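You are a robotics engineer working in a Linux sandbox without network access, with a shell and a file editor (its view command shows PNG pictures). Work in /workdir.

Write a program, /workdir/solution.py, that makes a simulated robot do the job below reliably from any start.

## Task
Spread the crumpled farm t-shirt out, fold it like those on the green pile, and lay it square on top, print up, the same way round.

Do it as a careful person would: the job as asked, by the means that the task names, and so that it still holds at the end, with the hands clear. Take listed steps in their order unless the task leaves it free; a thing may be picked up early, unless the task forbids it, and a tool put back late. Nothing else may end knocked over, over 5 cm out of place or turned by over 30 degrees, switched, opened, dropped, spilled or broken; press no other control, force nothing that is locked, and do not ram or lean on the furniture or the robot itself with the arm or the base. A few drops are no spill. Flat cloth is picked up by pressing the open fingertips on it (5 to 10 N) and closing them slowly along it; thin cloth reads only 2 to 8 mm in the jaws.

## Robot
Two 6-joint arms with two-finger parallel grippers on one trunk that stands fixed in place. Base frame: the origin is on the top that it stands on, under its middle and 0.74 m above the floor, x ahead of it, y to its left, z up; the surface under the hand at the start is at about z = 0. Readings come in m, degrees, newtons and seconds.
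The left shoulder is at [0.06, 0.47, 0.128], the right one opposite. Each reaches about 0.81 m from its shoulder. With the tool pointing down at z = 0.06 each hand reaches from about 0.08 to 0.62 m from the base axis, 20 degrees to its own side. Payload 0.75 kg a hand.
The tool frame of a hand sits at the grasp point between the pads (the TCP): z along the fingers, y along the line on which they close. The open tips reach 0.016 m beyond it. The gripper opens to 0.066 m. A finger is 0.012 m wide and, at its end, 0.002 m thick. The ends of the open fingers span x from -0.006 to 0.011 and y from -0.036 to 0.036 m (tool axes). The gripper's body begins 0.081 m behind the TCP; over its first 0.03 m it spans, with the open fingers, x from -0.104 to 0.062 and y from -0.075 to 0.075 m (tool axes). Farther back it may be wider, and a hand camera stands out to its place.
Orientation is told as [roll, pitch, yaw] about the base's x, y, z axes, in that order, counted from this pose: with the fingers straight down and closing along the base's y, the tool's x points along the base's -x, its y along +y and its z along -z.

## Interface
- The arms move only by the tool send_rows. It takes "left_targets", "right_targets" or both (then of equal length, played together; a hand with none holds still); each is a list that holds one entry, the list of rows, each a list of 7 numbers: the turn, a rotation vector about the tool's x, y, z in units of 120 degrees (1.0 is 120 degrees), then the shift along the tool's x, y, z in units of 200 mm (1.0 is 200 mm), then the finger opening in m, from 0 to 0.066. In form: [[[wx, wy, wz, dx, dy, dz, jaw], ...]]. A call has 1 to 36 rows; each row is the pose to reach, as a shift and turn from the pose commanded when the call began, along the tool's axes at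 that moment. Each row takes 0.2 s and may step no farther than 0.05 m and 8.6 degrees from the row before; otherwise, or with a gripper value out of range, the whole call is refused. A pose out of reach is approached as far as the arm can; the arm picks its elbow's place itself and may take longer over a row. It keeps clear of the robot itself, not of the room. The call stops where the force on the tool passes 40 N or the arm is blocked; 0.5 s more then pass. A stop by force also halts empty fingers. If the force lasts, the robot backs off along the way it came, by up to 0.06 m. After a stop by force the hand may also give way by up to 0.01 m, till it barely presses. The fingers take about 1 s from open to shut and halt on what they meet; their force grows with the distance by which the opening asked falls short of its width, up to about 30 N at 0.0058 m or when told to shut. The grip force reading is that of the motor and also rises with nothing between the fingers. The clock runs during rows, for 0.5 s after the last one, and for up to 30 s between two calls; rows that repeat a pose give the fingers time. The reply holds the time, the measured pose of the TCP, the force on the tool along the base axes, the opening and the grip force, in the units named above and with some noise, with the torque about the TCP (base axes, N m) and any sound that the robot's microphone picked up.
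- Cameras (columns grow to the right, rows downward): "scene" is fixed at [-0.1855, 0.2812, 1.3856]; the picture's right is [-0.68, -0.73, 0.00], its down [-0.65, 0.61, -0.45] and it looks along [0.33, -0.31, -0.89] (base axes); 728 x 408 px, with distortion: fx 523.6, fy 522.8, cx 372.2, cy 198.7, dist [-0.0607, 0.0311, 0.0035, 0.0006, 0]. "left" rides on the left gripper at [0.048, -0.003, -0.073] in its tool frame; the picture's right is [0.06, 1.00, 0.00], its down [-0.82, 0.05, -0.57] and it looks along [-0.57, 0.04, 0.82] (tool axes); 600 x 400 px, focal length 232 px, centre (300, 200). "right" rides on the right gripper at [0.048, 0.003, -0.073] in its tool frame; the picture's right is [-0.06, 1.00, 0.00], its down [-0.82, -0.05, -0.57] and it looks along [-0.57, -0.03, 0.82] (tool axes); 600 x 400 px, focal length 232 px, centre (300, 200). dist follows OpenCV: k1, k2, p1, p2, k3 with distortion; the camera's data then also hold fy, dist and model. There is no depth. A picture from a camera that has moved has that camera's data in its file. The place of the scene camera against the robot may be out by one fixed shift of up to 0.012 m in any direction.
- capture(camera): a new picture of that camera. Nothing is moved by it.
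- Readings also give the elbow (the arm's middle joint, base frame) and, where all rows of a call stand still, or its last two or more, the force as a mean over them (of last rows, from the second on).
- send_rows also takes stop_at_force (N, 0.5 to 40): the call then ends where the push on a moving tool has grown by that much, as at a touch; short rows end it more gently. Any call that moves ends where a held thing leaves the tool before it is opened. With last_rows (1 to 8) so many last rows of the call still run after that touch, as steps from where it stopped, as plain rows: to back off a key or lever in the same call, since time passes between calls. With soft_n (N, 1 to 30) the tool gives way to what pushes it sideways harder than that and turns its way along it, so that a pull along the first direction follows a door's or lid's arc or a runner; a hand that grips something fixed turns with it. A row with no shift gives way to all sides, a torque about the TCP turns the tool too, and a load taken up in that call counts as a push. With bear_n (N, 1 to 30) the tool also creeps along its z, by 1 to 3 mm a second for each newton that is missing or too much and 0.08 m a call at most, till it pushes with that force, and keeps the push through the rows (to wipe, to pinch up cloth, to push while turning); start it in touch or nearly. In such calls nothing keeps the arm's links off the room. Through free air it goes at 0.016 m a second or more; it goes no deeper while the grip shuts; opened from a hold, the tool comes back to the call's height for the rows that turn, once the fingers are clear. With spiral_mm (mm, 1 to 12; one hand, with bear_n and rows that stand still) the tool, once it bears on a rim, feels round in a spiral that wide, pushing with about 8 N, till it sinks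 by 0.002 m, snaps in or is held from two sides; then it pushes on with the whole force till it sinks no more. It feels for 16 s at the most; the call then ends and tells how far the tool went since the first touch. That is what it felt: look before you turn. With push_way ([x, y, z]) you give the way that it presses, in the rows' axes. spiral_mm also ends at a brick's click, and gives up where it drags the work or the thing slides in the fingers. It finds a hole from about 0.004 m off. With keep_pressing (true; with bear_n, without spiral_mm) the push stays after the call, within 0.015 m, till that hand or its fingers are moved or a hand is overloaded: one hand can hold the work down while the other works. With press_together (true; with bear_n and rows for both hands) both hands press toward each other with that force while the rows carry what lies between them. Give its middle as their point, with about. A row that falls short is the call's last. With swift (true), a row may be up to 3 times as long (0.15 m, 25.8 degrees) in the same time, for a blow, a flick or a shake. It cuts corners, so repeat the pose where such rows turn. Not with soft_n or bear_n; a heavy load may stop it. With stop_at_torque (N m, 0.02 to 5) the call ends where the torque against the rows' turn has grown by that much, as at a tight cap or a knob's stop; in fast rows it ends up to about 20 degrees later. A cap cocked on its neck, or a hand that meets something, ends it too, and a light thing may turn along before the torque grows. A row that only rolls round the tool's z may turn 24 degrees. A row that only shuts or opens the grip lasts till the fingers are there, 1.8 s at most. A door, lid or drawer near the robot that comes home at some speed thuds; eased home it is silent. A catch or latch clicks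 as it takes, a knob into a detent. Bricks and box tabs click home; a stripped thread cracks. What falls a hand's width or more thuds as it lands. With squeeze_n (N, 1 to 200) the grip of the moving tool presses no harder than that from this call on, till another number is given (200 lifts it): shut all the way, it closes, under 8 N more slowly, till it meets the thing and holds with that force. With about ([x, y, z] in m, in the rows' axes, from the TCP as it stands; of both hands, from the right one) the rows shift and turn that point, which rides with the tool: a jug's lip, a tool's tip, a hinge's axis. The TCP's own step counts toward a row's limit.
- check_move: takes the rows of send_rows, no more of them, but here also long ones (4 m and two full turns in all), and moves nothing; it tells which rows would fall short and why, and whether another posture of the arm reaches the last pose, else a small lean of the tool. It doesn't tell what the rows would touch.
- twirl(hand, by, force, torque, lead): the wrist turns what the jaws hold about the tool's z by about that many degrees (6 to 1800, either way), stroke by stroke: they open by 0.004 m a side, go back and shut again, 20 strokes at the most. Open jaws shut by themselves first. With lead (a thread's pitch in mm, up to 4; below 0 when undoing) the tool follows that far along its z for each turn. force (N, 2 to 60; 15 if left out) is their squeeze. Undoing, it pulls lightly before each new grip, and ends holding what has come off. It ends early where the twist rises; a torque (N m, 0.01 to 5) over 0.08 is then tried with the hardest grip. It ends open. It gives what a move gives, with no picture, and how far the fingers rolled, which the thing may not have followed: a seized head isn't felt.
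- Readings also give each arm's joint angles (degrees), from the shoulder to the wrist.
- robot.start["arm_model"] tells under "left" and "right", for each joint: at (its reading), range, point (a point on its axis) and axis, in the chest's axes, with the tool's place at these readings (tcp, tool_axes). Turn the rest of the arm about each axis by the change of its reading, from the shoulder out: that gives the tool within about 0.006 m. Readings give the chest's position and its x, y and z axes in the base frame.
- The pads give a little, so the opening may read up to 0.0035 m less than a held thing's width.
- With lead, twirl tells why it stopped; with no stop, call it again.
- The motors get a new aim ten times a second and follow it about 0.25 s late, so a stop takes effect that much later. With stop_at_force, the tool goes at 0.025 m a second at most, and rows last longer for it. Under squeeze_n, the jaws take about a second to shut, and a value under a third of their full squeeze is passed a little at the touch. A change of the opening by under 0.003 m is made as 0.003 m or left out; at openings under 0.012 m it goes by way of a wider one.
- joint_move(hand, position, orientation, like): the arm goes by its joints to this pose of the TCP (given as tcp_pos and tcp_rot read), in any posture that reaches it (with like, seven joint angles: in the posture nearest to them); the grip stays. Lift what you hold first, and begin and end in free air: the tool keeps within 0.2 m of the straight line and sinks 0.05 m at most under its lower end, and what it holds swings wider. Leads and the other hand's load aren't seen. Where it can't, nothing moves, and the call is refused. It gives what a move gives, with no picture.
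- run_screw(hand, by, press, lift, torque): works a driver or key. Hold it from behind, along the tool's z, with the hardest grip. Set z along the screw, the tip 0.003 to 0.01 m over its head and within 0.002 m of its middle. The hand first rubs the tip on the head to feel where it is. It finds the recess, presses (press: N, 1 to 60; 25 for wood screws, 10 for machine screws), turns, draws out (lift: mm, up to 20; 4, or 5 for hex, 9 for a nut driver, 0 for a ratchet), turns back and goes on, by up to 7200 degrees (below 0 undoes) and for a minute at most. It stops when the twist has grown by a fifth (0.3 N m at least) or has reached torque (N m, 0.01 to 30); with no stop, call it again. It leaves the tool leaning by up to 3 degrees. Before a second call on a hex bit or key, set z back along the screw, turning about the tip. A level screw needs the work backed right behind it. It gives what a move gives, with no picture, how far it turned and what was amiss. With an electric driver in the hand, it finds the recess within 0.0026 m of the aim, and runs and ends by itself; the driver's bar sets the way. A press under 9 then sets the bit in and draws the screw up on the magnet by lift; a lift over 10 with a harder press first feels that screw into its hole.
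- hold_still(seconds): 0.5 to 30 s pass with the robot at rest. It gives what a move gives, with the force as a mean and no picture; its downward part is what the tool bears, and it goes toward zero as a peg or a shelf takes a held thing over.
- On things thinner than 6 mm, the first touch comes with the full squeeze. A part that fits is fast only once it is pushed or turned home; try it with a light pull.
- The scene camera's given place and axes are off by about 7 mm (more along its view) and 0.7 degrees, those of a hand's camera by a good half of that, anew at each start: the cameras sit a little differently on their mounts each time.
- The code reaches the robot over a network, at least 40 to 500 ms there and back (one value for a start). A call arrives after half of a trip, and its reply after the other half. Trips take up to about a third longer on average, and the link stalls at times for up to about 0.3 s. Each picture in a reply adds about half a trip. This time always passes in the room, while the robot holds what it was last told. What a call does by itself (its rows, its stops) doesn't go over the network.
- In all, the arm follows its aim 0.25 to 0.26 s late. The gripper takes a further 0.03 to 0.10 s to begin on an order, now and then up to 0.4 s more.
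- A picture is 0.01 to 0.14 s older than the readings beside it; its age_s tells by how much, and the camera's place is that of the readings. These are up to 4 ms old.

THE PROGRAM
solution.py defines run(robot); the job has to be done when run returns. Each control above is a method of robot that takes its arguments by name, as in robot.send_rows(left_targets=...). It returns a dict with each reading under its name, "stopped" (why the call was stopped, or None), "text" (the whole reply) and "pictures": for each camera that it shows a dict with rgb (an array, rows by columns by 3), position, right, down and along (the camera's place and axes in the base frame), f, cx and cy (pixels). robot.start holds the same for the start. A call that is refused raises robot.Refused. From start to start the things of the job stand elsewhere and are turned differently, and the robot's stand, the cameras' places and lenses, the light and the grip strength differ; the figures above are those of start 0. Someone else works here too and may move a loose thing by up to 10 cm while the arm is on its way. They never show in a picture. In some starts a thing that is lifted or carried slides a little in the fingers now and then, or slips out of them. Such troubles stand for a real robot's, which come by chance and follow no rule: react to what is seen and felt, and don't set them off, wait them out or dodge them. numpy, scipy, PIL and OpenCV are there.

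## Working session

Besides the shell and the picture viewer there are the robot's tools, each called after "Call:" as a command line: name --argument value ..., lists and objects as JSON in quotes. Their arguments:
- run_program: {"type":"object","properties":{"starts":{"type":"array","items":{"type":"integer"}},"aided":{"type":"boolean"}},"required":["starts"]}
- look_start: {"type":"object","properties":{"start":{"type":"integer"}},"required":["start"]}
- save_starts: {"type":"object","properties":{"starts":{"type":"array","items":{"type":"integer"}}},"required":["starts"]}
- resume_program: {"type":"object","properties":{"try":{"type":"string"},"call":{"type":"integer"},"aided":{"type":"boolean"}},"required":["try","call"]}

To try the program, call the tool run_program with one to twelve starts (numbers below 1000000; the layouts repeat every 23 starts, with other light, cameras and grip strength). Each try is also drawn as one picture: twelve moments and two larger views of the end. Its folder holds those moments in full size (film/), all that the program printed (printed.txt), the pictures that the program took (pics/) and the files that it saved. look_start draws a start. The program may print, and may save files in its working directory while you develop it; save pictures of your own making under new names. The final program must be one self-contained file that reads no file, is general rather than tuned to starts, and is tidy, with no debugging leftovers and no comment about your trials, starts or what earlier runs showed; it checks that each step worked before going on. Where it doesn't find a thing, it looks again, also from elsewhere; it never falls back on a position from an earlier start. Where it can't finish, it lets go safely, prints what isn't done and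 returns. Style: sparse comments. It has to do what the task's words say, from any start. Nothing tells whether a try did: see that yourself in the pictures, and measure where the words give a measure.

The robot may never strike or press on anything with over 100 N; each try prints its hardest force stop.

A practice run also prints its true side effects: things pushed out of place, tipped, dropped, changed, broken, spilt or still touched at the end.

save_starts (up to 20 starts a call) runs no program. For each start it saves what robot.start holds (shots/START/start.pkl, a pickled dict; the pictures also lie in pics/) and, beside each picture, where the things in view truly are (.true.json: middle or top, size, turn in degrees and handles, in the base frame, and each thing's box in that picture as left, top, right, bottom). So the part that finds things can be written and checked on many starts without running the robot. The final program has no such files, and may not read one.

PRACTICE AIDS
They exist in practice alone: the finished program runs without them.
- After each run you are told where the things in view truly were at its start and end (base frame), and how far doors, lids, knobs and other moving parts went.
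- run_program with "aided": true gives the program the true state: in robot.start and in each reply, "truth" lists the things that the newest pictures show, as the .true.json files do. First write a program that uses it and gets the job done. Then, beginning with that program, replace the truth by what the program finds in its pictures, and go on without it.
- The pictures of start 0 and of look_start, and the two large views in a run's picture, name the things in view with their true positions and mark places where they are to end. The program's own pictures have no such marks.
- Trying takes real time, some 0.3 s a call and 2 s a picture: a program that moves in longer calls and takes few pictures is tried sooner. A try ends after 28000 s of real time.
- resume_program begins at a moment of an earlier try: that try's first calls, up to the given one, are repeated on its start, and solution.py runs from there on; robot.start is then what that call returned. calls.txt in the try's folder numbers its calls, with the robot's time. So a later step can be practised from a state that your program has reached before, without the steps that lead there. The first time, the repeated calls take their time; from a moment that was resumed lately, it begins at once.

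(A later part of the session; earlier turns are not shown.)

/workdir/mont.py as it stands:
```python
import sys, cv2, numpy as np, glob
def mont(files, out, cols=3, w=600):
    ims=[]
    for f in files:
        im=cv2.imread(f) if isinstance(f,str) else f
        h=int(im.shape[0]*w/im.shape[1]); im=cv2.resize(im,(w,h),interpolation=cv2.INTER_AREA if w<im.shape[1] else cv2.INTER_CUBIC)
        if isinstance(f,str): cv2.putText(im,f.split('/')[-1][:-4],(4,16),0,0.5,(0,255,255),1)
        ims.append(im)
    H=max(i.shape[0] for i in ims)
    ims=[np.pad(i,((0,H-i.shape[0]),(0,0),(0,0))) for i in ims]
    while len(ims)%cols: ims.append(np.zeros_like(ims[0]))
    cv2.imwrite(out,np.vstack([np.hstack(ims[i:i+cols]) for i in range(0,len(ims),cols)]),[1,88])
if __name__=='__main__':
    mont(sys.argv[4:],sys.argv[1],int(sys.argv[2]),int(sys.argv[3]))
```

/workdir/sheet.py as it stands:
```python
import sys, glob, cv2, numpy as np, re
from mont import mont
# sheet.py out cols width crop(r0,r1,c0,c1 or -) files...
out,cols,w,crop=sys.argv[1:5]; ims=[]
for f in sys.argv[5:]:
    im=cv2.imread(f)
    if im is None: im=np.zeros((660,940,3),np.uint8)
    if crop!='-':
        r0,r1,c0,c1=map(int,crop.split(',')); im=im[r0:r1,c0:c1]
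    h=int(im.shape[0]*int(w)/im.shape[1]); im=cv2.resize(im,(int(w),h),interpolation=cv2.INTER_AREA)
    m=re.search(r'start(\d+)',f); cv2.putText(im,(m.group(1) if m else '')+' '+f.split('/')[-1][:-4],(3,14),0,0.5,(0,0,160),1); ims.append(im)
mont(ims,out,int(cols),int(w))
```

Call:
run_program --starts '[0,1,2,3,4,5,6,8,12,13,15,17]' --aided true

```text
start 0: the program ran to its end; ended at 220 s after 108 calls; force stops 0; side effects: none; picture: runs/007_start0/film.png
truly, at the start (base frame, m): green farm t-shirt middle [0.224, 0.186, 0.036], its own corners (two of the hem, then the upper outer ends) [[0.203, 0.164, 0.002], [0.225, 0.214, 0.002], [0.215, 0.273, 0.001], [0.266, 0.142, 0.001]], the middle of its top edge [0.216, 0.228, 0.056], 17% lying open; castings tin middle [0.552, -0.46, 0.37], turned -82.0 degrees; castings tin middle [0.544, -0.388, 0.37], turned -83.0 degrees; castings tin middle [0.551, -0.316, 0.37], turned -94.0 degrees; castings tin middle [0.545, -0.244, 0.37], turned -99.0 degrees; worm tea bottle middle [0.548, 0.14, 0.395], turned -90.0 degrees; castings tin middle [0.551, -0.172, 0.37], turned -91.0 degrees; folded green t-shirt middle [0.153, -0.233, 0.031], turned -89.0 degrees; folded green t-shirt middle [0.151, -0.23, 0.01], turned -91.0 degrees; worm tea bottle middle [0.549, 0.08, 0.395], turned -99.0 degrees
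truly, at the end (base frame, m): green farm t-shirt middle [0.464, 0.049, 0.014], its own corners (two of the hem, then the upper outer ends) [[0.45, -0.055, 0.005], [0.412, 0.215, 0.007], [0.398, 0.205, 0.012], [0.47, -0.124, 0.008]], the middle of its top edge [0.374, 0.0, 0.002], 39% lying open; folded green t-shirt middle [0.153, -0.233, 0.031], turned -89.0 degrees; folded green t-shirt middle [0.151, -0.23, 0.01], turned -91.0 degrees; castings tin middle [0.544, -0.388, 0.37], turned -83.0 degrees; castings tin middle [0.552, -0.46, 0.37], turned -82.0 degrees; castings tin middle [0.551, -0.316, 0.37], turned -94.0 degrees; castings tin middle [0.545, -0.244, 0.37], turned -99.0 degrees; castings tin middle [0.551, -0.172, 0.37], turned -91.0 degrees

start 1: the program ran to its end; ended at 99 s after 66 calls; force stops 0; side effects: none; picture: runs/007_start1/film.png
truly, at the start (base frame, m): green farm t-shirt middle [0.152, 0.222, 0.036], its own corners (two of the hem, then the upper outer ends) [[0.139, 0.194, 0.002], [0.144, 0.249, 0.002], [0.115, 0.302, 0.001], [0.206, 0.195, 0.001]], the middle of its top edge [0.131, 0.26, 0.056], 17% lying open; castings tin middle [0.552, -0.46, 0.37], turned -82.0 degrees; castings tin middle [0.544, -0.388, 0.37], turned -83.0 degrees; castings tin middle [0.551, -0.316, 0.37], turned -94.0 degrees; castings tin middle [0.545, -0.244, 0.37], turned -99.0 degrees; castings tin middle [0.551, -0.172, 0.37], turned -91.0 degrees; worm tea bottle middle [0.547, 0.02, 0.395], turned -95.0 degrees; folded green t-shirt middle [0.153, -0.233, 0.031], turned -89.0 degrees; folded green t-shirt middle [0.151, -0.23, 0.01], turned -91.0 degrees; worm tea bottle middle [0.55, -0.04, 0.395], turned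 -84.0 degrees; worm tea bottle middle [0.546, -0.1, 0.395], turned -82.0 degrees
truly, at the end (base frame, m): green farm t-shirt middle [0.251, 0.25, 0.013], its own corners (two of the hem, then the upper outer ends) [[0.226, -0.02, 0.006], [0.202, 0.2, 0.002], [0.17, 0.459, 0.009], [0.264, 0.151, 0.001]], the middle of its top edge [0.262, 0.377, 0.005], 32% lying open; folded green t-shirt middle [0.153, -0.233, 0.031], turned -89.0 degrees; folded green t-shirt middle [0.151, -0.23, 0.01], turned -91.0 degrees; castings tin middle [0.544, -0.388, 0.37], turned -83.0 degrees; castings tin middle [0.552, -0.46, 0.37], turned -82.0 degrees; castings tin middle [0.551, -0.316, 0.37], turned -94.0 degrees; castings tin middle [0.545, -0.244, 0.37], turned -99.0 degrees; castings tin middle [0.551, -0.172, 0.37], turned -91.0 degrees

start 2: the program crashed; ended at 86 s after 45 calls; force stops 1, the hardest at 40 N; side effects: none; picture: runs/007_start2/film.png
truly, at the start (base frame, m): green farm t-shirt middle [0.21, 0.228, 0.036], its own corners (two of the hem, then the upper outer ends) [[0.186, 0.21, 0.002], [0.216, 0.257, 0.002], [0.215, 0.317, 0.001], [0.245, 0.179, 0.001]], the middle of its top edge [0.209, 0.272, 0.056], 17% lying open; castings tin middle [0.594, -0.388, 0.37], turned -83.0 degrees; folded green t-shirt middle [0.203, -0.233, 0.031], turned -89.0 degrees; folded green t-shirt middle [0.201, -0.23, 0.01], turned -91.0 degrees; worm tea bottle middle [0.598, 0.14, 0.395], turned -90.0 degrees
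truly, at the end (base frame, m): green farm t-shirt middle [0.3, -0.095, 0.041], its own corners (two of the hem, then the upper outer ends) [[0.259, -0.176, 0.046], [0.256, -0.12, 0.013], [0.317, -0.062, 0.001], [0.387, -0.135, 0.014]], the middle of its top edge [0.329, -0.142, 0.006], 15% lying open; folded green t-shirt middle [0.203, -0.233, 0.031], turned -89.0 degrees; folded green t-shirt middle [0.201, -0.23, 0.01], turned -91.0 degrees; castings tin middle [0.594, -0.388, 0.37], turned -83.0 degrees
Traceback (most recent call last):
  File "solution.py", line 510, in run
    m = shirt_mask(W); c = GRID[m].mean(0); T = tips(m)
  File "solution.py", line 465, in shirt_mask
    m = ms[0] & ~W.pile
        ~~^^^
IndexError: list index out of range

start 3: the program ran to its end; ended at 144 s after 72 calls; force stops 1, the hardest at 50 N; side effects: none; picture: runs/007_start3/film.png
truly, at the start (base frame, m): green farm t-shirt middle [0.229, 0.204, 0.036], its own corners (two of the hem, then the upper outer ends) [[0.208, 0.182, 0.002], [0.231, 0.232, 0.002], [0.22, 0.291, 0.001], [0.271, 0.16, 0.001]], the middle of its top edge [0.221, 0.246, 0.056], 17% lying open; worm tea bottle middle [0.548, 0.14, 0.395], turned -90.0 degrees; castings tin middle [0.545, -0.244, 0.37], turned -99.0 degrees; worm tea bottle middle [0.549, 0.08, 0.395], turned -99.0 degrees; castings tin middle [0.551, -0.172, 0.37], turned -91.0 degrees; folded green t-shirt middle [0.153, -0.233, 0.031], turned -89.0 degrees; folded green t-shirt middle [0.151, -0.23, 0.01], turned -91.0 degrees; worm tea bottle middle [0.547, 0.02, 0.395], turned -95.0 degrees
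truly, at the end (base frame, m): green farm t-shirt middle [0.451, 0.083, 0.011], its own corners (two of the hem, then the upper outer ends) [[0.334, -0.06, 0.002], [0.332, 0.239, 0.002], [0.536, 0.24, 0.002], [0.499, -0.143, 0.001]], the middle of its top edge [0.43, 0.097, 0.011], 46% lying open; folded green t-shirt middle [0.153, -0.233, 0.031], turned -89.0 degrees; castings tin middle [0.544, -0.388, 0.37], turned -83.0 degrees; folded green t-shirt middle [0.151, -0.23, 0.01], turned -91.0 degrees; castings tin middle [0.552, -0.46, 0.37], turned -82.0 degrees; castings tin middle [0.551, -0.316, 0.37], turned -94.0 degrees; castings tin middle [0.545, -0.244, 0.37], turned -99.0 degrees; castings tin middle [0.551, -0.172, 0.37], turned -91.0 degrees

start 4: the program ran to its end; ended at 187 s after 94 calls; force stops 0; side effects: none; picture: runs/007_start4/film.png
truly, at the start (base frame, m): green farm t-shirt middle [0.274, 0.243, 0.036], its own corners (two of the hem, then the upper outer ends) [[0.255, 0.22, 0.002], [0.273, 0.272, 0.002], [0.257, 0.33, 0.001], [0.32, 0.204, 0.001]], the middle of its top edge [0.262, 0.285, 0.056], 18% lying open; castings tin middle [0.602, -0.46, 0.37], turned -82.0 degrees; castings tin middle [0.594, -0.388, 0.37], turned -83.0 degrees; castings tin middle [0.601, -0.316, 0.37], turned -94.0 degrees; castings tin middle [0.595, -0.244, 0.37], turned -99.0 degrees; folded green t-shirt middle [0.203, -0.233, 0.031], turned -89.0 degrees; folded green t-shirt middle [0.201, -0.23, 0.01], turned -91.0 degrees; castings tin middle [0.601, -0.172, 0.37], turned -91.0 degrees; worm tea bottle middle [0.597, 0.02, 0.395], turned -95.0 degrees
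truly, at the end (base frame, m): green farm t-shirt middle [0.489, 0.008, 0.015], its own corners (two of the hem, then the upper outer ends) [[0.462, 0.125, 0.002], [0.554, 0.2, 0.002], [0.375, -0.028, 0.007], [0.494, -0.133, 0.001]], the middle of its top edge [0.49, -0.071, 0.002], 36% lying open; folded green t-shirt middle [0.203, -0.233, 0.031], turned -89.0 degrees; folded green t-shirt middle [0.201, -0.23, 0.01], turned -91.0 degrees; castings tin middle [0.594, -0.388, 0.37], turned -83.0 degrees; castings tin middle [0.602, -0.46, 0.37], turned -82.0 degrees; castings tin middle [0.601, -0.316, 0.37], turned -94.0 degrees; castings tin middle [0.595, -0.244, 0.37], turned -99.0 degrees; castings tin middle [0.601, -0.172, 0.37], turned -91.0 degrees

start 5: the program ran to its end; ended at 145 s after 81 calls; force stops 2, the hardest at 43 N; side effects: none; picture: runs/007_start5/film.png
truly, at the start (base frame, m): green farm t-shirt middle [0.151, 0.211, 0.036], its own corners (two of the hem, then the upper outer ends) [[0.136, 0.185, 0.002], [0.146, 0.239, 0.002], [0.122, 0.294, 0.001], [0.203, 0.179, 0.001]], the middle of its top edge [0.133, 0.25, 0.056], 17% lying open; castings tin middle [0.552, -0.46, 0.37], turned -82.0 degrees; castings tin middle [0.544, -0.388, 0.37], turned -83.0 degrees; castings tin middle [0.551, -0.316, 0.37], turned -94.0 degrees; worm tea bottle middle [0.548, 0.14, 0.395], turned -90.0 degrees; castings tin middle [0.545, -0.244, 0.37], turned -99.0 degrees; worm tea bottle middle [0.549, 0.08, 0.395], turned -99.0 degrees; castings tin middle [0.551, -0.172, 0.37], turned -91.0 degrees; folded green t-shirt middle [0.153, -0.233, 0.031], turned -89.0 degrees; folded green t-shirt middle [0.151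, -0.23, 0.01], turned -91.0 degrees; worm tea bottle middle [0.547, 0.02, 0.395], turned -95.0 degrees; worm tea bottle middle [0.546, -0.1, 0.395], turned -82.0 degrees
truly, at the end (base frame, m): green farm t-shirt middle [0.285, 0.207, 0.014], its own corners (two of the hem, then the upper outer ends) [[0.31, -0.066, 0.005], [0.232, 0.125, 0.003], [0.276, 0.428, 0.008], [0.253, 0.118, 0.001]], the middle of its top edge [0.298, 0.35, 0.002], 30% lying open; folded green t-shirt middle [0.137, -0.246, 0.031], turned -86.0 degrees; castings tin middle [0.544, -0.388, 0.37], turned -83.0 degrees; castings tin middle [0.552, -0.46, 0.37], turned -82.0 degrees; folded green t-shirt middle [0.102, -0.228, 0.01], turned -92.0 degrees; castings tin middle [0.551, -0.316, 0.37], turned -94.0 degrees; castings tin middle [0.545, -0.244, 0.37], turned -99.0 degrees; castings tin middle [0.551, -0.172, 0.37], turned -91.0 degrees

start 6: the program ran to its end; ended at 157 s after 83 calls; force stops 0; side effects: none; picture: runs/007_start6/film.png
truly, at the start (base frame, m): green farm t-shirt middle [0.189, 0.205, 0.036], its own corners (two of the hem, then the upper outer ends) [[0.182, 0.176, 0.002], [0.177, 0.231, 0.002], [0.138, 0.277, 0.001], [0.248, 0.189, 0.001]], the middle of its top edge [0.161, 0.238, 0.056], 17% lying open; castings tin middle [0.552, -0.46, 0.37], turned -82.0 degrees; castings tin middle [0.544, -0.388, 0.37], turned -83.0 degrees; castings tin middle [0.551, -0.316, 0.37], turned -94.0 degrees; worm tea bottle middle [0.548, 0.14, 0.395], turned -90.0 degrees; castings tin middle [0.545, -0.244, 0.37], turned -99.0 degrees; worm tea bottle middle [0.549, 0.08, 0.395], turned -99.0 degrees; castings tin middle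 [0.551, -0.172, 0.37], turned -91.0 degrees; folded green t-shirt middle [0.153, -0.233, 0.031], turned -89.0 degrees; worm tea bottle middle [0.547, 0.02, 0.395], turned -95.0 degrees; folded green t-shirt middle [0.151, -0.23, 0.01], turned -91.0 degrees; worm tea bottle middle [0.546, -0.1, 0.395], turned -82.0 degrees
truly, at the end (base frame, m): green farm t-shirt middle [0.458, 0.022, 0.01], its own corners (two of the hem, then the upper outer ends) [[0.384, 0.243, 0.002], [0.548, 0.218, 0.014], [0.499, -0.104, 0.031], [0.283, -0.044, 0.001]], the middle of its top edge [0.473, -0.149, 0.002], 56% lying open; folded green t-shirt middle [0.153, -0.233, 0.031], turned -89.0 degrees; castings tin middle [0.544, -0.388, 0.37], turned -83.0 degrees; folded green t-shirt middle [0.151, -0.23, 0.01], turned -91.0 degrees; castings tin middle [0.552, -0.46, 0.37], turned -82.0 degrees; castings tin middle [0.551, -0.316, 0.37], turned -94.0 degrees; castings tin middle [0.545, -0.244, 0.37], turned -99.0 degrees; castings tin middle [0.551, -0.172, 0.37], turned -91.0 degrees

start 8: the program ran to its end; ended at 232 s after 114 calls; force stops 0; side effects: none; picture: runs/007_start8/film.png
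truly, at the start (base frame, m): green farm t-shirt middle [0.15, 0.112, 0.036], its own corners (two of the hem, then the upper outer ends) [[0.125, 0.096, 0.002], [0.158, 0.14, 0.002], [0.161, 0.2, 0.001], [0.182, 0.061, 0.001]], the middle of its top edge [0.152, 0.156, 0.056], 17% lying open; worm tea bottle middle [0.548, 0.14, 0.395], turned -90.0 degrees; worm tea bottle middle [0.549, 0.08, 0.395], turned -99.0 degrees; folded green t-shirt middle [0.153, -0.233, 0.031], turned -89.0 degrees; folded green t-shirt middle [0.151, -0.23, 0.01], turned -91.0 degrees; worm tea bottle middle [0.547, 0.02, 0.395], turned -95.0 degrees; worm tea bottle middle [0.546, -0.1, 0.395], turned -82.0 degrees
truly, at the end (base frame, m): green farm t-shirt middle [0.442, 0.092, 0.015], its own corners (two of the hem, then the upper outer ends) [[0.442, -0.032, 0.009], [0.397, -0.063, 0.002], [0.296, 0.071, 0.001], [0.483, 0.28, 0.004]], the middle of its top edge [0.435, 0.198, 0.002], 45% lying open; folded green t-shirt middle [0.153, -0.233, 0.031], turned -89.0 degrees; folded green t-shirt middle [0.151, -0.23, 0.01], turned -91.0 degrees

start 12: the program ran to its end; ended at 307 s after 139 calls; force stops 0; side effects: none; picture: runs/007_start12/film.png
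truly, at the start (base frame, m): green farm t-shirt middle [0.166, 0.166, 0.036], its own corners (two of the hem, then the upper outer ends) [[0.16, 0.137, 0.002], [0.152, 0.192, 0.002], [0.111, 0.236, 0.001], [0.225, 0.153, 0.001]], the middle of its top edge [0.136, 0.198, 0.056], 17% lying open; castings tin middle [0.552, -0.46, 0.37], turned -82.0 degrees; castings tin middle [0.544, -0.388, 0.37], turned -83.0 degrees; castings tin middle [0.551, -0.316, 0.37], turned -94.0 degrees; castings tin middle [0.545, -0.244, 0.37], turned -99.0 degrees; castings tin middle [0.551, -0.172, 0.37], turned -91.0 degrees; worm tea bottle middle [0.548, 0.14, 0.395], turned -90.0 degrees; folded green t-shirt middle [0.153, -0.233, 0.031], turned -89.0 degrees; folded green t-shirt middle [0.151, -0.23, 0.01], turned -91.0 degrees; worm tea bottle middle [0.546, -0.1, 0.395], turned -82.0 degrees; worm tea bottle middle [0.549, 0.08, 0.395], turned -99.0 degrees
truly, at the end (base frame, m): green farm t-shirt middle [0.478, 0.099, 0.013], its own corners (two of the hem, then the upper outer ends) [[0.416, -0.065, 0.002], [0.497, -0.136, 0.005], [0.462, 0.159, 0.016], [0.452, 0.242, 0.001]], the middle of its top edge [0.464, 0.276, 0.035], 40% lying open; folded green t-shirt middle [0.153, -0.233, 0.031], turned -89.0 degrees; castings tin middle [0.544, -0.388, 0.37], turned -83.0 degrees; folded green t-shirt middle [0.151, -0.23, 0.01], turned -91.0 degrees; castings tin middle [0.552, -0.46, 0.37], turned -82.0 degrees; castings tin middle [0.551, -0.316, 0.37], turned -94.0 degrees; castings tin middle [0.545, -0.244, 0.37], turned -99.0 degrees; castings tin middle [0.551, -0.172, 0.37], turned -91.0 degrees

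start 13: the program ran to its end; ended at 157 s after 81 calls; force stops 0; side effects: none; picture: runs/007_start13/film.png
truly, at the start (base frame, m): green farm t-shirt middle [0.206, 0.208, 0.036], its own corners (two of the hem, then the upper outer ends) [[0.192, 0.181, 0.002], [0.199, 0.236, 0.002], [0.172, 0.29, 0.001], [0.259, 0.179, 0.001]], the middle of its top edge [0.186, 0.247, 0.056], 17% lying open; castings tin middle [0.552, -0.46, 0.37], turned -82.0 degrees; castings tin middle [0.544, -0.388, 0.37], turned -83.0 degrees; castings tin middle [0.551, -0.316, 0.37], turned -94.0 degrees; castings tin middle [0.545, -0.244, 0.37], turned -99.0 degrees; castings tin middle [0.551, -0.172, 0.37], turned -91.0 degrees; folded green t-shirt middle [0.153, -0.233, 0.031], turned -89.0 degrees; folded green t-shirt middle [0.151, -0.23, 0.01], turned -91.0 degrees; worm tea bottle middle [0.55, -0.04, 0.395], turned -84.0 degrees; worm tea bottle middle [0.546, -0.1, 0.395], turned -82.0 degrees
truly, at the end (base frame, m): green farm t-shirt middle [0.488, 0.05, 0.012], its own corners (two of the hem, then the upper outer ends) [[0.36, -0.084, 0.002], [0.377, 0.211, 0.011], [0.526, 0.281, 0.012], [0.499, -0.114, 0.027]], the middle of its top edge [0.486, 0.038, 0.006], 43% lying open; folded green t-shirt middle [0.153, -0.233, 0.031], turned -89.0 degrees; folded green t-shirt middle [0.151, -0.23, 0.01], turned -91.0 degrees; castings tin middle [0.544, -0.388, 0.37], turned -83.0 degrees; castings tin middle [0.552, -0.46, 0.37], turned -82.0 degrees; castings tin middle [0.551, -0.316, 0.37], turned -94.0 degrees; castings tin middle [0.545, -0.244, 0.37], turned -99.0 degrees; castings tin middle [0.551, -0.172, 0.37], turned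 -91.0 degrees

start 15: the program crashed; ended at 40 s after 25 calls; force stops 0; side effects: none; picture: runs/007_start15/film.png
truly, at the start (base frame, m): green farm t-shirt middle [0.135, 0.247, 0.036], its own corners (two of the hem, then the upper outer ends) [[0.122, 0.219, 0.002], [0.127, 0.274, 0.002], [0.099, 0.327, 0.001], [0.189, 0.219, 0.001]], the middle of its top edge [0.114, 0.285, 0.056], 17% lying open; castings tin middle [0.552, -0.46, 0.37], turned -82.0 degrees; castings tin middle [0.544, -0.388, 0.37], turned -83.0 degrees; castings tin middle [0.551, -0.316, 0.37], turned -94.0 degrees; castings tin middle [0.545, -0.244, 0.37], turned -99.0 degrees; worm tea bottle middle [0.548, 0.14, 0.395], turned -90.0 degrees; castings tin middle [0.551, -0.172, 0.37], turned -91.0 degrees; folded green t-shirt middle [0.153, -0.233, 0.031], turned -89.0 degrees; worm tea bottle middle [0.549, 0.08, 0.395], turned -99.0 degrees; folded green t-shirt middle [0.151, -0.23, 0.01], turned -91.0 degrees; worm tea bottle middle [0.546, -0.1, 0.395], turned -82.0 degrees
truly, at the end (base frame, m): green farm t-shirt middle [0.283, -0.211, 0.046], its own corners (two of the hem, then the upper outer ends) [[0.224, -0.256, 0.049], [0.191, -0.171, 0.043], [0.262, -0.238, 0.044], [0.248, -0.221, 0.043]], the middle of its top edge [0.352, -0.201, 0.002], 19% lying open; folded green t-shirt middle [0.153, -0.233, 0.031], turned -89.0 degrees; castings tin middle [0.544, -0.388, 0.37], turned -83.0 degrees; folded green t-shirt middle [0.151, -0.23, 0.01], turned -91.0 degrees; castings tin middle [0.552, -0.46, 0.37], turned -82.0 degrees; castings tin middle [0.551, -0.316, 0.37], turned -94.0 degrees; castings tin middle [0.545,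 -0.244, 0.37], turned -99.0 degrees; castings tin middle [0.551, -0.172, 0.37], turned -91.0 degrees; worm tea bottle middle [0.546, -0.1, 0.395], turned -82.0 degrees
Traceback (most recent call last):
  File "solution.py", line 510, in run
    m = shirt_mask(W); c = GRID[m].mean(0); T = tips(m)
  File "solution.py", line 465, in shirt_mask
    m = ms[0] & ~W.pile
        ~~^^^
IndexError: list index out of range

start 17: the program ran to its end; ended at 172 s after 82 calls; force stops 0; side effects: none; picture: runs/007_start17/film.png
truly, at the start (base frame, m): green farm t-shirt middle [0.225, 0.185, 0.036], its own corners (two of the hem, then the upper outer ends) [[0.211, 0.158, 0.002], [0.218, 0.213, 0.002], [0.19, 0.266, 0.001], [0.279, 0.157, 0.001]], the middle of its top edge [0.204, 0.224, 0.056], 18% lying open; worm tea bottle middle [0.548, 0.14, 0.395], turned -90.0 degrees; worm tea bottle middle [0.549, 0.08, 0.395], turned -99.0 degrees; folded green t-shirt middle [0.153, -0.233, 0.031], turned -89.0 degrees; folded green t-shirt middle [0.151, -0.23, 0.01], turned -91.0 degrees; worm tea bottle middle [0.547, 0.02, 0.395], turned -95.0 degrees; worm tea bottle middle [0.546, -0.1, 0.395], turned -82.0 degrees
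truly, at the end (base frame, m): green farm t-shirt middle [0.447, 0.088, 0.011], its own corners (two of the hem, then the upper outer ends) [[0.55, -0.077, 0.008], [0.391, -0.109, 0.002], [0.268, 0.088, 0.001], [0.515, 0.251, 0.024]], the middle of its top edge [0.432, 0.211, 0.002], 59% lying open; folded green t-shirt middle [0.153, -0.233, 0.031], turned -89.0 degrees; folded green t-shirt middle [0.151, -0.23, 0.01], turned -91.0 degrees; castings tin middle [0.544, -0.388, 0.37], turned -83.0 degrees; castings tin middle [0.552, -0.46, 0.37], turned -82.0 degrees; castings tin middle [0.551, -0.316, 0.37], turned -94.0 degrees
```

```bash
cd /workdir; grep -i "trouble" runs/007*/log.txt | cut -c5-150; for s in 1 2 3; do grep -E "STRETCH|sight" runs/007_start$s/log.txt | head -24; echo; done; ls runs/007_start1
```

```text
/007_start0/log.txt:trouble the left hand fell short
/007_start0/log.txt:trouble the left hand fell short
/007_start1/log.txt:trouble stopped in row 5 (right hand): the arm was blocked (upper arm on something outside); the commanded pose is now the mea
/007_start1/log.txt:trouble the left hand fell short
/007_start1/log.txt:trouble the left hand fell short
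/007_start1/log.txt:trouble the left hand fell short
/007_start1/log.txt:trouble the left hand fell short
/007_start1/log.txt:trouble the left hand fell short
/007_start1/log.txt:trouble the left hand fell short
/007_start12/log.txt:trouble stopped in row 3 (right hand): the arm was blocked (upper arm on something outside); the commanded pose is now the me
/007_start12/log.txt:trouble stopped in row 3 (right hand): the arm was blocked (upper arm on something outside); the commanded pose is now the me
/007_start12/log.txt:trouble stopped in row 4 (right hand): the arm was blocked (upper arm on something outside); the commanded pose is now the me
/007_start12/log.txt:trouble the left hand fell short
/007_start15/log.txt:trouble stopped in row 4 (right hand): the arm was blocked (upper arm on something outside); the commanded pose is now the me
/007_start2/log.txt:trouble stopped in row 5 (left hand): the force on the tool passed its limit at 40 N (the readings are from after the stop); t
/007_start2/log.txt:trouble stopped in row 1 (left hand): the held thing left the tool; the commanded pose is now the measured one
/007_start3/log.txt:trouble stopped in row 5 (left hand): the force on the tool passed its limit at 50 N (the readings are from after the stop); t
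/007_start4/log.txt:trouble stopped in row 1 (right hand): the held thing left the tool; the commanded pose is now the measured one
/007_start5/log.txt:trouble stopped in row 3 (right hand): the arm was blocked (upper arm on something outside); the commanded pose is now the mea
/007_start5/log.txt:trouble missed
/007_start5/log.txt:trouble stopped in row 4 (right hand): the arm was blocked (upper arm on something outside); the commanded pose is now the mea
/007_start5/log.txt:trouble missed
/007_start5/log.txt:trouble stopped in row 5 (left hand): the force on the tool passed its limit at 40 N (the readings are from after the stop); t
/007_start5/log.txt:trouble missed
/007_start5/log.txt:trouble stopped in row 5 (left hand): the force on the tool passed its limit at 43 N (the readings are from after the stop); t
/007_start8/log.txt:trouble the left hand fell short
/007_start8/log.txt:trouble missed
/007_start8/log.txt:trouble the left hand fell short
/007_start8/log.txt:trouble missed
   sight left [0. 0.] [-0.016 -0.002] 1.0 582.0
   sight right [-0.016 -0.002] [0.006 0.008] 0.99 605.0
   STRETCH d=0.421 gap-d=-0.0133 F=2.3 w=0.0037,0.0037
   STRETCH d=0.446 gap-d=-0.0147 F=3.6 w=0.0037,0.0037
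   STRETCH d=0.471 gap-d=-0.0117 F=3.0 w=0.0037,0.0037
   STRETCH d=0.496 gap-d=-0.0129 F=2.9 w=0.0037,0.0037
   STRETCH d=0.521 gap-d=-0.0172 F=4.7 w=0.0037,0.0037
   STRETCH d=0.546 gap-d=-0.0239 F=6.5 w=0.0041,0.0037
   sight left [-0.016 -0.002] [ 0.004 -0.012] 0.85 668.0
   sight right [-0.01   0.006] [-0.006  0.   ] 0.99 423.0
   sight left [-0.012 -0.014] [-0.002  0.   ] 0.89 923.0
   sight right [-0.016  0.006] [0.002 0.002] 0.99 417.0
   sight left [-0.014 -0.014] [-0.002  0.002] 0.93 879.0
   sight right [-0.014  0.008] [0. 0.] 0.99 444.0
   sight left [-0.016 -0.012] [0. 0.] 0.93 832.0
   sight right [-0.014  0.008] [0. 0.] 0.99 453.0
   sight left [-0.016 -0.012] [0. 0.] 0.94 841.0
   sight right [-0.014  0.008] [-0.002 -0.002] 0.99 440.0
   sight left [-0.016 -0.012] [0. 0.] 0.93 831.0
   sight right [-0.016  0.006] [0.002 0.002] 0.99 420.0

   sight left [0. 0.] [0.004 0.   ] 0.99 671.0
   sight left [0.004 0.   ] [ 0.004 -0.004] 0.98 545.0
   sight right [ 0.008 -0.004] [ 0.002 -0.008] 0.97 1091.0
   STRETCH d=0.385 gap-d=-0.0089 F=2.7 w=0.0029,0.0013
   STRETCH d=0.410 gap-d=-0.0055 F=1.5 w=0.0029,0.0013
   STRETCH d=0.435 gap-d=-0.0070 F=2.6 w=0.0029,0.0013
   STRETCH d=0.460 gap-d=-0.0084 F=2.8 w=0.0029,0.0013
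   STRETCH d=0.485 gap-d=-0.0108 F=4.8 w=0.0029,0.0013
   STRETCH d=0.510 gap-d=-0.0167 F=6.7 w=0.003,0.0013
   sight left [ 0.008 -0.004] [0.004 0.004] 1.0 838.0
   sight right [ 0.01  -0.012] [ 0.004 -0.002] 1.0 704.0
   STRETCH d=0.268 gap-d=-0.0065 F=4.2 w=0.0059,0.0019
   STRETCH d=0.293 gap-d=-0.0071 F=3.8 w=0.0061,0.0019
   STRETCH d=0.318 gap-d=-0.0099 F=5.1 w=0.0061,0.0019

   sight left [0. 0.] [0.018 0.006] 0.98 822.0
   sight left [0.018 0.006] [0. 0.] 0.99 564.0
   sight right [0.018 0.006] [ 0.004 -0.008] 0.99 945.0
   STRETCH d=0.391 gap-d=-0.0072 F=3.4 w=0.0032,0.0028
   STRETCH d=0.416 gap-d=-0.0044 F=2.6 w=0.0032,0.0028
   STRETCH d=0.441 gap-d=-0.0057 F=3.1 w=0.0032,0.0028
   STRETCH d=0.466 gap-d=-0.0085 F=4.1 w=0.0032,0.0028
   STRETCH d=0.491 gap-d=-0.0150 F=6.5 w=0.0032,0.0028
   sight left [0.018 0.006] [0.022 0.022] 0.49 1036.0
   sight right [ 0.022 -0.002] [-0.006  0.   ] 0.97 147.0
   STRETCH d=0.460 gap-d=-0.0281 F=13.5 w=0.0063,0.0038
   sight left [0.018 0.006] [0.022 0.016] 0.67 1032.0
   sight right [ 0.016 -0.002] [-0.002  0.004] 0.99 257.0
   STRETCH d=0.431 gap-d=-0.0208 F=7.9 w=0.0049,0.0038
   sight left [0.018 0.006] [0.022 0.008] 0.74 844.0
   sight right [0.014 0.002] [ 0.002 -0.002] 0.98 314.0
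   STRETCH d=0.416 gap-d=-0.0234 F=10.2 w=0.0046,0.0032

calls.txt
film
film.png
log.txt
pics
printed.txt
recs.json
s01_heap.jpg
s02_handl.jpg
s03_line.jpg
s04_handr.jpg
s05_laid.jpg
s06_handl.jpg
s07_handr.jpg
s08_laid.jpg
s09_handl.jpg
s10_handr.jpg
s11_laid.jpg
s12_handl.jpg
s13_handr.jpg
s14_laid.jpg
s15_handl.jpg
s16_handr.jpg
s17_laid.jpg
s18_handl.jpg
s19_handr.jpg
s20_laid.jpg
s21_handl.jpg
s22_handr.jpg
s23_laid.jpg
solution.py
```

```bash
cd /workdir
for s in 1 15 3 2 0; do echo == $s; grep -B2 -m2 "^trouble" runs/007_start$s/log.txt | cut -c1-420; done
F=""; for s in 0 3 4 6 8 12 13 17; do L=($(ls runs/007_start$s/s*_laid.jpg | head -5)); for k in 0 1 2 3 4; do F="$F ${L[$k]:-none}"; done; done; python3 sheet.py v/a.jpg 5 380 40,500,180,860 $F
```

```text
== 1
#20 pic scene t=None ([[0.284, -0.211, 0.423], [0.288, 0.04, 0.29], [0.3, 0.319, 0.435], [0.319, -0.004, 0.203]], [0.321, 0.222, 0.321], 0.16, 0.473)
#21 send_rows t=39.0 wall=260 stop=stopped in row 5 (right hand): the arm was blocked (upper arm on something outside); the commanded pose is now the measured one [] | l p=[0.2275, 0.3162, 0.4246] r=[0.1, -31.9, -41.7] F=[-0.5, -2.7, 0.4] w=0.0037 g=11.3 | r p=[0.2334, -0.2015, 0.4232] r=[-0.3, -37.8, 57.5] F=[-1.1, 1.0, -2.2] w=0.0037 g=33.0 ['the right upper arm leant on something, up to 27 N', 'stops so far: 1', '
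trouble stopped in row 5 (right hand): the arm was blocked (upper arm on something outside); the commanded pose is now the measured one
--
   sight right [-0.01   0.006] [-0.006  0.   ] 0.99 423.0
#28 send_rows t=47.8 wall=280 stop=None [] | l p=[0.1657, 0.4509, 0.0994] r=[-0.4, 29.7, -15.5] F=[-1.2, 0.9, 0.2] w=0.0459 g=0.0 | r p=[0.2171, -0.0008, 0.0864] r=[-0.5, 2.0, 71.1] F=[1.4, 3.2, 1.2] w=0.0455 g=0.0 ['stops so far: 1']
trouble the left hand fell short
== 15
#21 pic scene t=None ([[0.285, -0.262, 0.366], [0.235, -0.18, 0.195], [0.316, -0.242, 0.093], [0.276, -0.214, 0.267]], [0.364, -0.222, 0.195], 0.12, 0.465)
#22 send_rows t=35.3 wall=138 stop=stopped in row 4 (right hand): the arm was blocked (upper arm on something outside); the commanded pose is now the measured one [] | l p=[0.2598, 0.3434, 0.4381] r=[1.3, -36.1, -33.0] F=[0.3, -1.7, 4.1] w=0.0 g=22.4 | r p=[0.2701, -0.223, 0.4347] r=[-0.6, -41.3, 50.3] F=[-0.2, 0.6, 0.7] w=0.0048 g=33.2 ['the right upper arm leant on something, up to 39 N', 'hardest press of base, tr
trouble stopped in row 4 (right hand): the arm was blocked (upper arm on something outside); the commanded pose is now the measured one
== 3
#3 send_rows t=5.7 wall=16 stop=None [] | l p=[0.2138, 0.2964, 0.023] r=[0.6, 2.4, -117.6] F=[-0.4, -0.9, 1.6] w=0.0448 g=0.3 
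#4 send_rows t=7.6 wall=33 stop=stopped in row 5 (left hand): the force on the tool passed its limit at 50 N (the readings are from after the stop); the commanded pose is now the measured one ['bear_n', 'push_way'] | l p=[0.203, 0.3031, 0.0161] r=[-1.5, 3.1, -118.0] F=[-0.8, 1.6, 6.6] w=0.0035 g=26.5 ['stops so far: 1, the hardest at 50 N', 'stopped in row 5 (left hand): the force on the tool passed its limit at 50 N
trouble stopped in row 5 (left hand): the force on the tool passed its limit at 50 N (the readings are from after the stop); the commanded pose is now the measured one
== 2
#3 send_rows t=5.7 wall=6 stop=None [] | l p=[0.206, 0.3204, 0.0224] r=[0.7, 2.0, -118.1] F=[-0.1, -0.9, 1.7] w=0.0446 g=0.1 
#4 send_rows t=7.6 wall=18 stop=stopped in row 5 (left hand): the force on the tool passed its limit at 40 N (the readings are from after the stop); the commanded pose is now the measured one ['bear_n', 'push_way'] | l p=[0.2023, 0.3226, 0.0158] r=[-0.2, 2.1, -117.7] F=[-0.3, 0.6, 1.0] w=0.0085 g=0.0 ['stops so far: 1, the hardest at 40 N', 'stopped in row 5 (left hand): the force on the tool passed its limit at 40 N
trouble stopped in row 5 (left hand): the force on the tool passed its limit at 40 N (the readings are from after the stop); the commanded pose is now the measured one
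--
   STRETCH d=0.318 gap-d=-0.0099 F=5.1 w=0.0061,0.0019
#42 send_rows t=80.9 wall=468 stop=stopped in row 1 (left hand): the held thing left the tool; the commanded pose is now the measured one [] | l p=[0.2904, 0.2317, 0.4441] r=[-0.3, -44.6, -46.0] F=[0.0, 0.4, 0.3] w=0.0 g=24.7 | r p=[0.2936, -0.1082, 0.4368] r=[-1.5, -43.4, 58.4] F=[-0.7, -2.3, -4.0] w=0.0019 g=31.4 ['stops so far: 1, the hardest at 40 N', 'stopped in row 1 (left hand): the held thing left the tool; t
trouble stopped in row 1 (left hand): the held thing left the tool; the commanded pose is now the measured one
== 0
#20 pic scene t=None ([[0.286, -0.172, 0.424], [0.269, -0.008, 0.328], [0.298, 0.291, 0.437], [0.307, 0.033, 0.155]], [0.327, 0.231, 0.321], 0.16, 0.474)
#21 send_rows t=44.0 wall=301 stop=None [] | l p=[0.466, 0.2902, 0.1016] r=[0.0, -44.6, -24.0] F=[-1.9, -1.3, 0.0] w=0.003 g=29.8 | r p=[0.4554, -0.1697, 0.1181] r=[-1.0, -52.6, 38.3] F=[0.8, 2.2, 1.3] w=0.006 g=4.7 
trouble the left hand fell short
--
#88 pic scene t=None ([[0.25, -0.061, 0.384], [0.294, 0.192, 0.431], [0.311, 0.22, 0.131], [0.331, -0.119, 0.163]], [0.279, 0.053, 0.073], 0.14, 0.45)
#89 send_rows t=178.7 wall=1127 stop=None [] | l p=[0.4545, 0.1955, 0.1235] r=[0.7, -52.3, -35.4] F=[-0.2, -2.3, 1.5] w=0.0036 g=30.3 | r p=[0.4701, -0.0764, 0.0921] r=[0.1, -54.9, 43.7] F=[0.9, 1.8, 1.8] w=0.004 g=7.2 
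trouble the left hand fell short[ WARN:0@0.064] global loadsave.cpp:275 findDecoder imread_('none'): can't open/read file: check file path/integrity
[ WARN:0@0.094] global loadsave.cpp:275 findDecoder imread_('none'): can't open/read file: check file path/integrity
[ WARN:0@0.124] global loadsave.cpp:275 findDecoder imread_('none'): can't open/read file: check file path/integrity
[ WARN:0@0.203] global loadsave.cpp:275 findDecoder imread_('none'): can't open/read file: check file path/integrity
[ WARN:0@0.235] global loadsave.cpp:275 findDecoder imread_('none'): can't open/read file: check file path/integrity
```

View /workdir/v/a.jpg

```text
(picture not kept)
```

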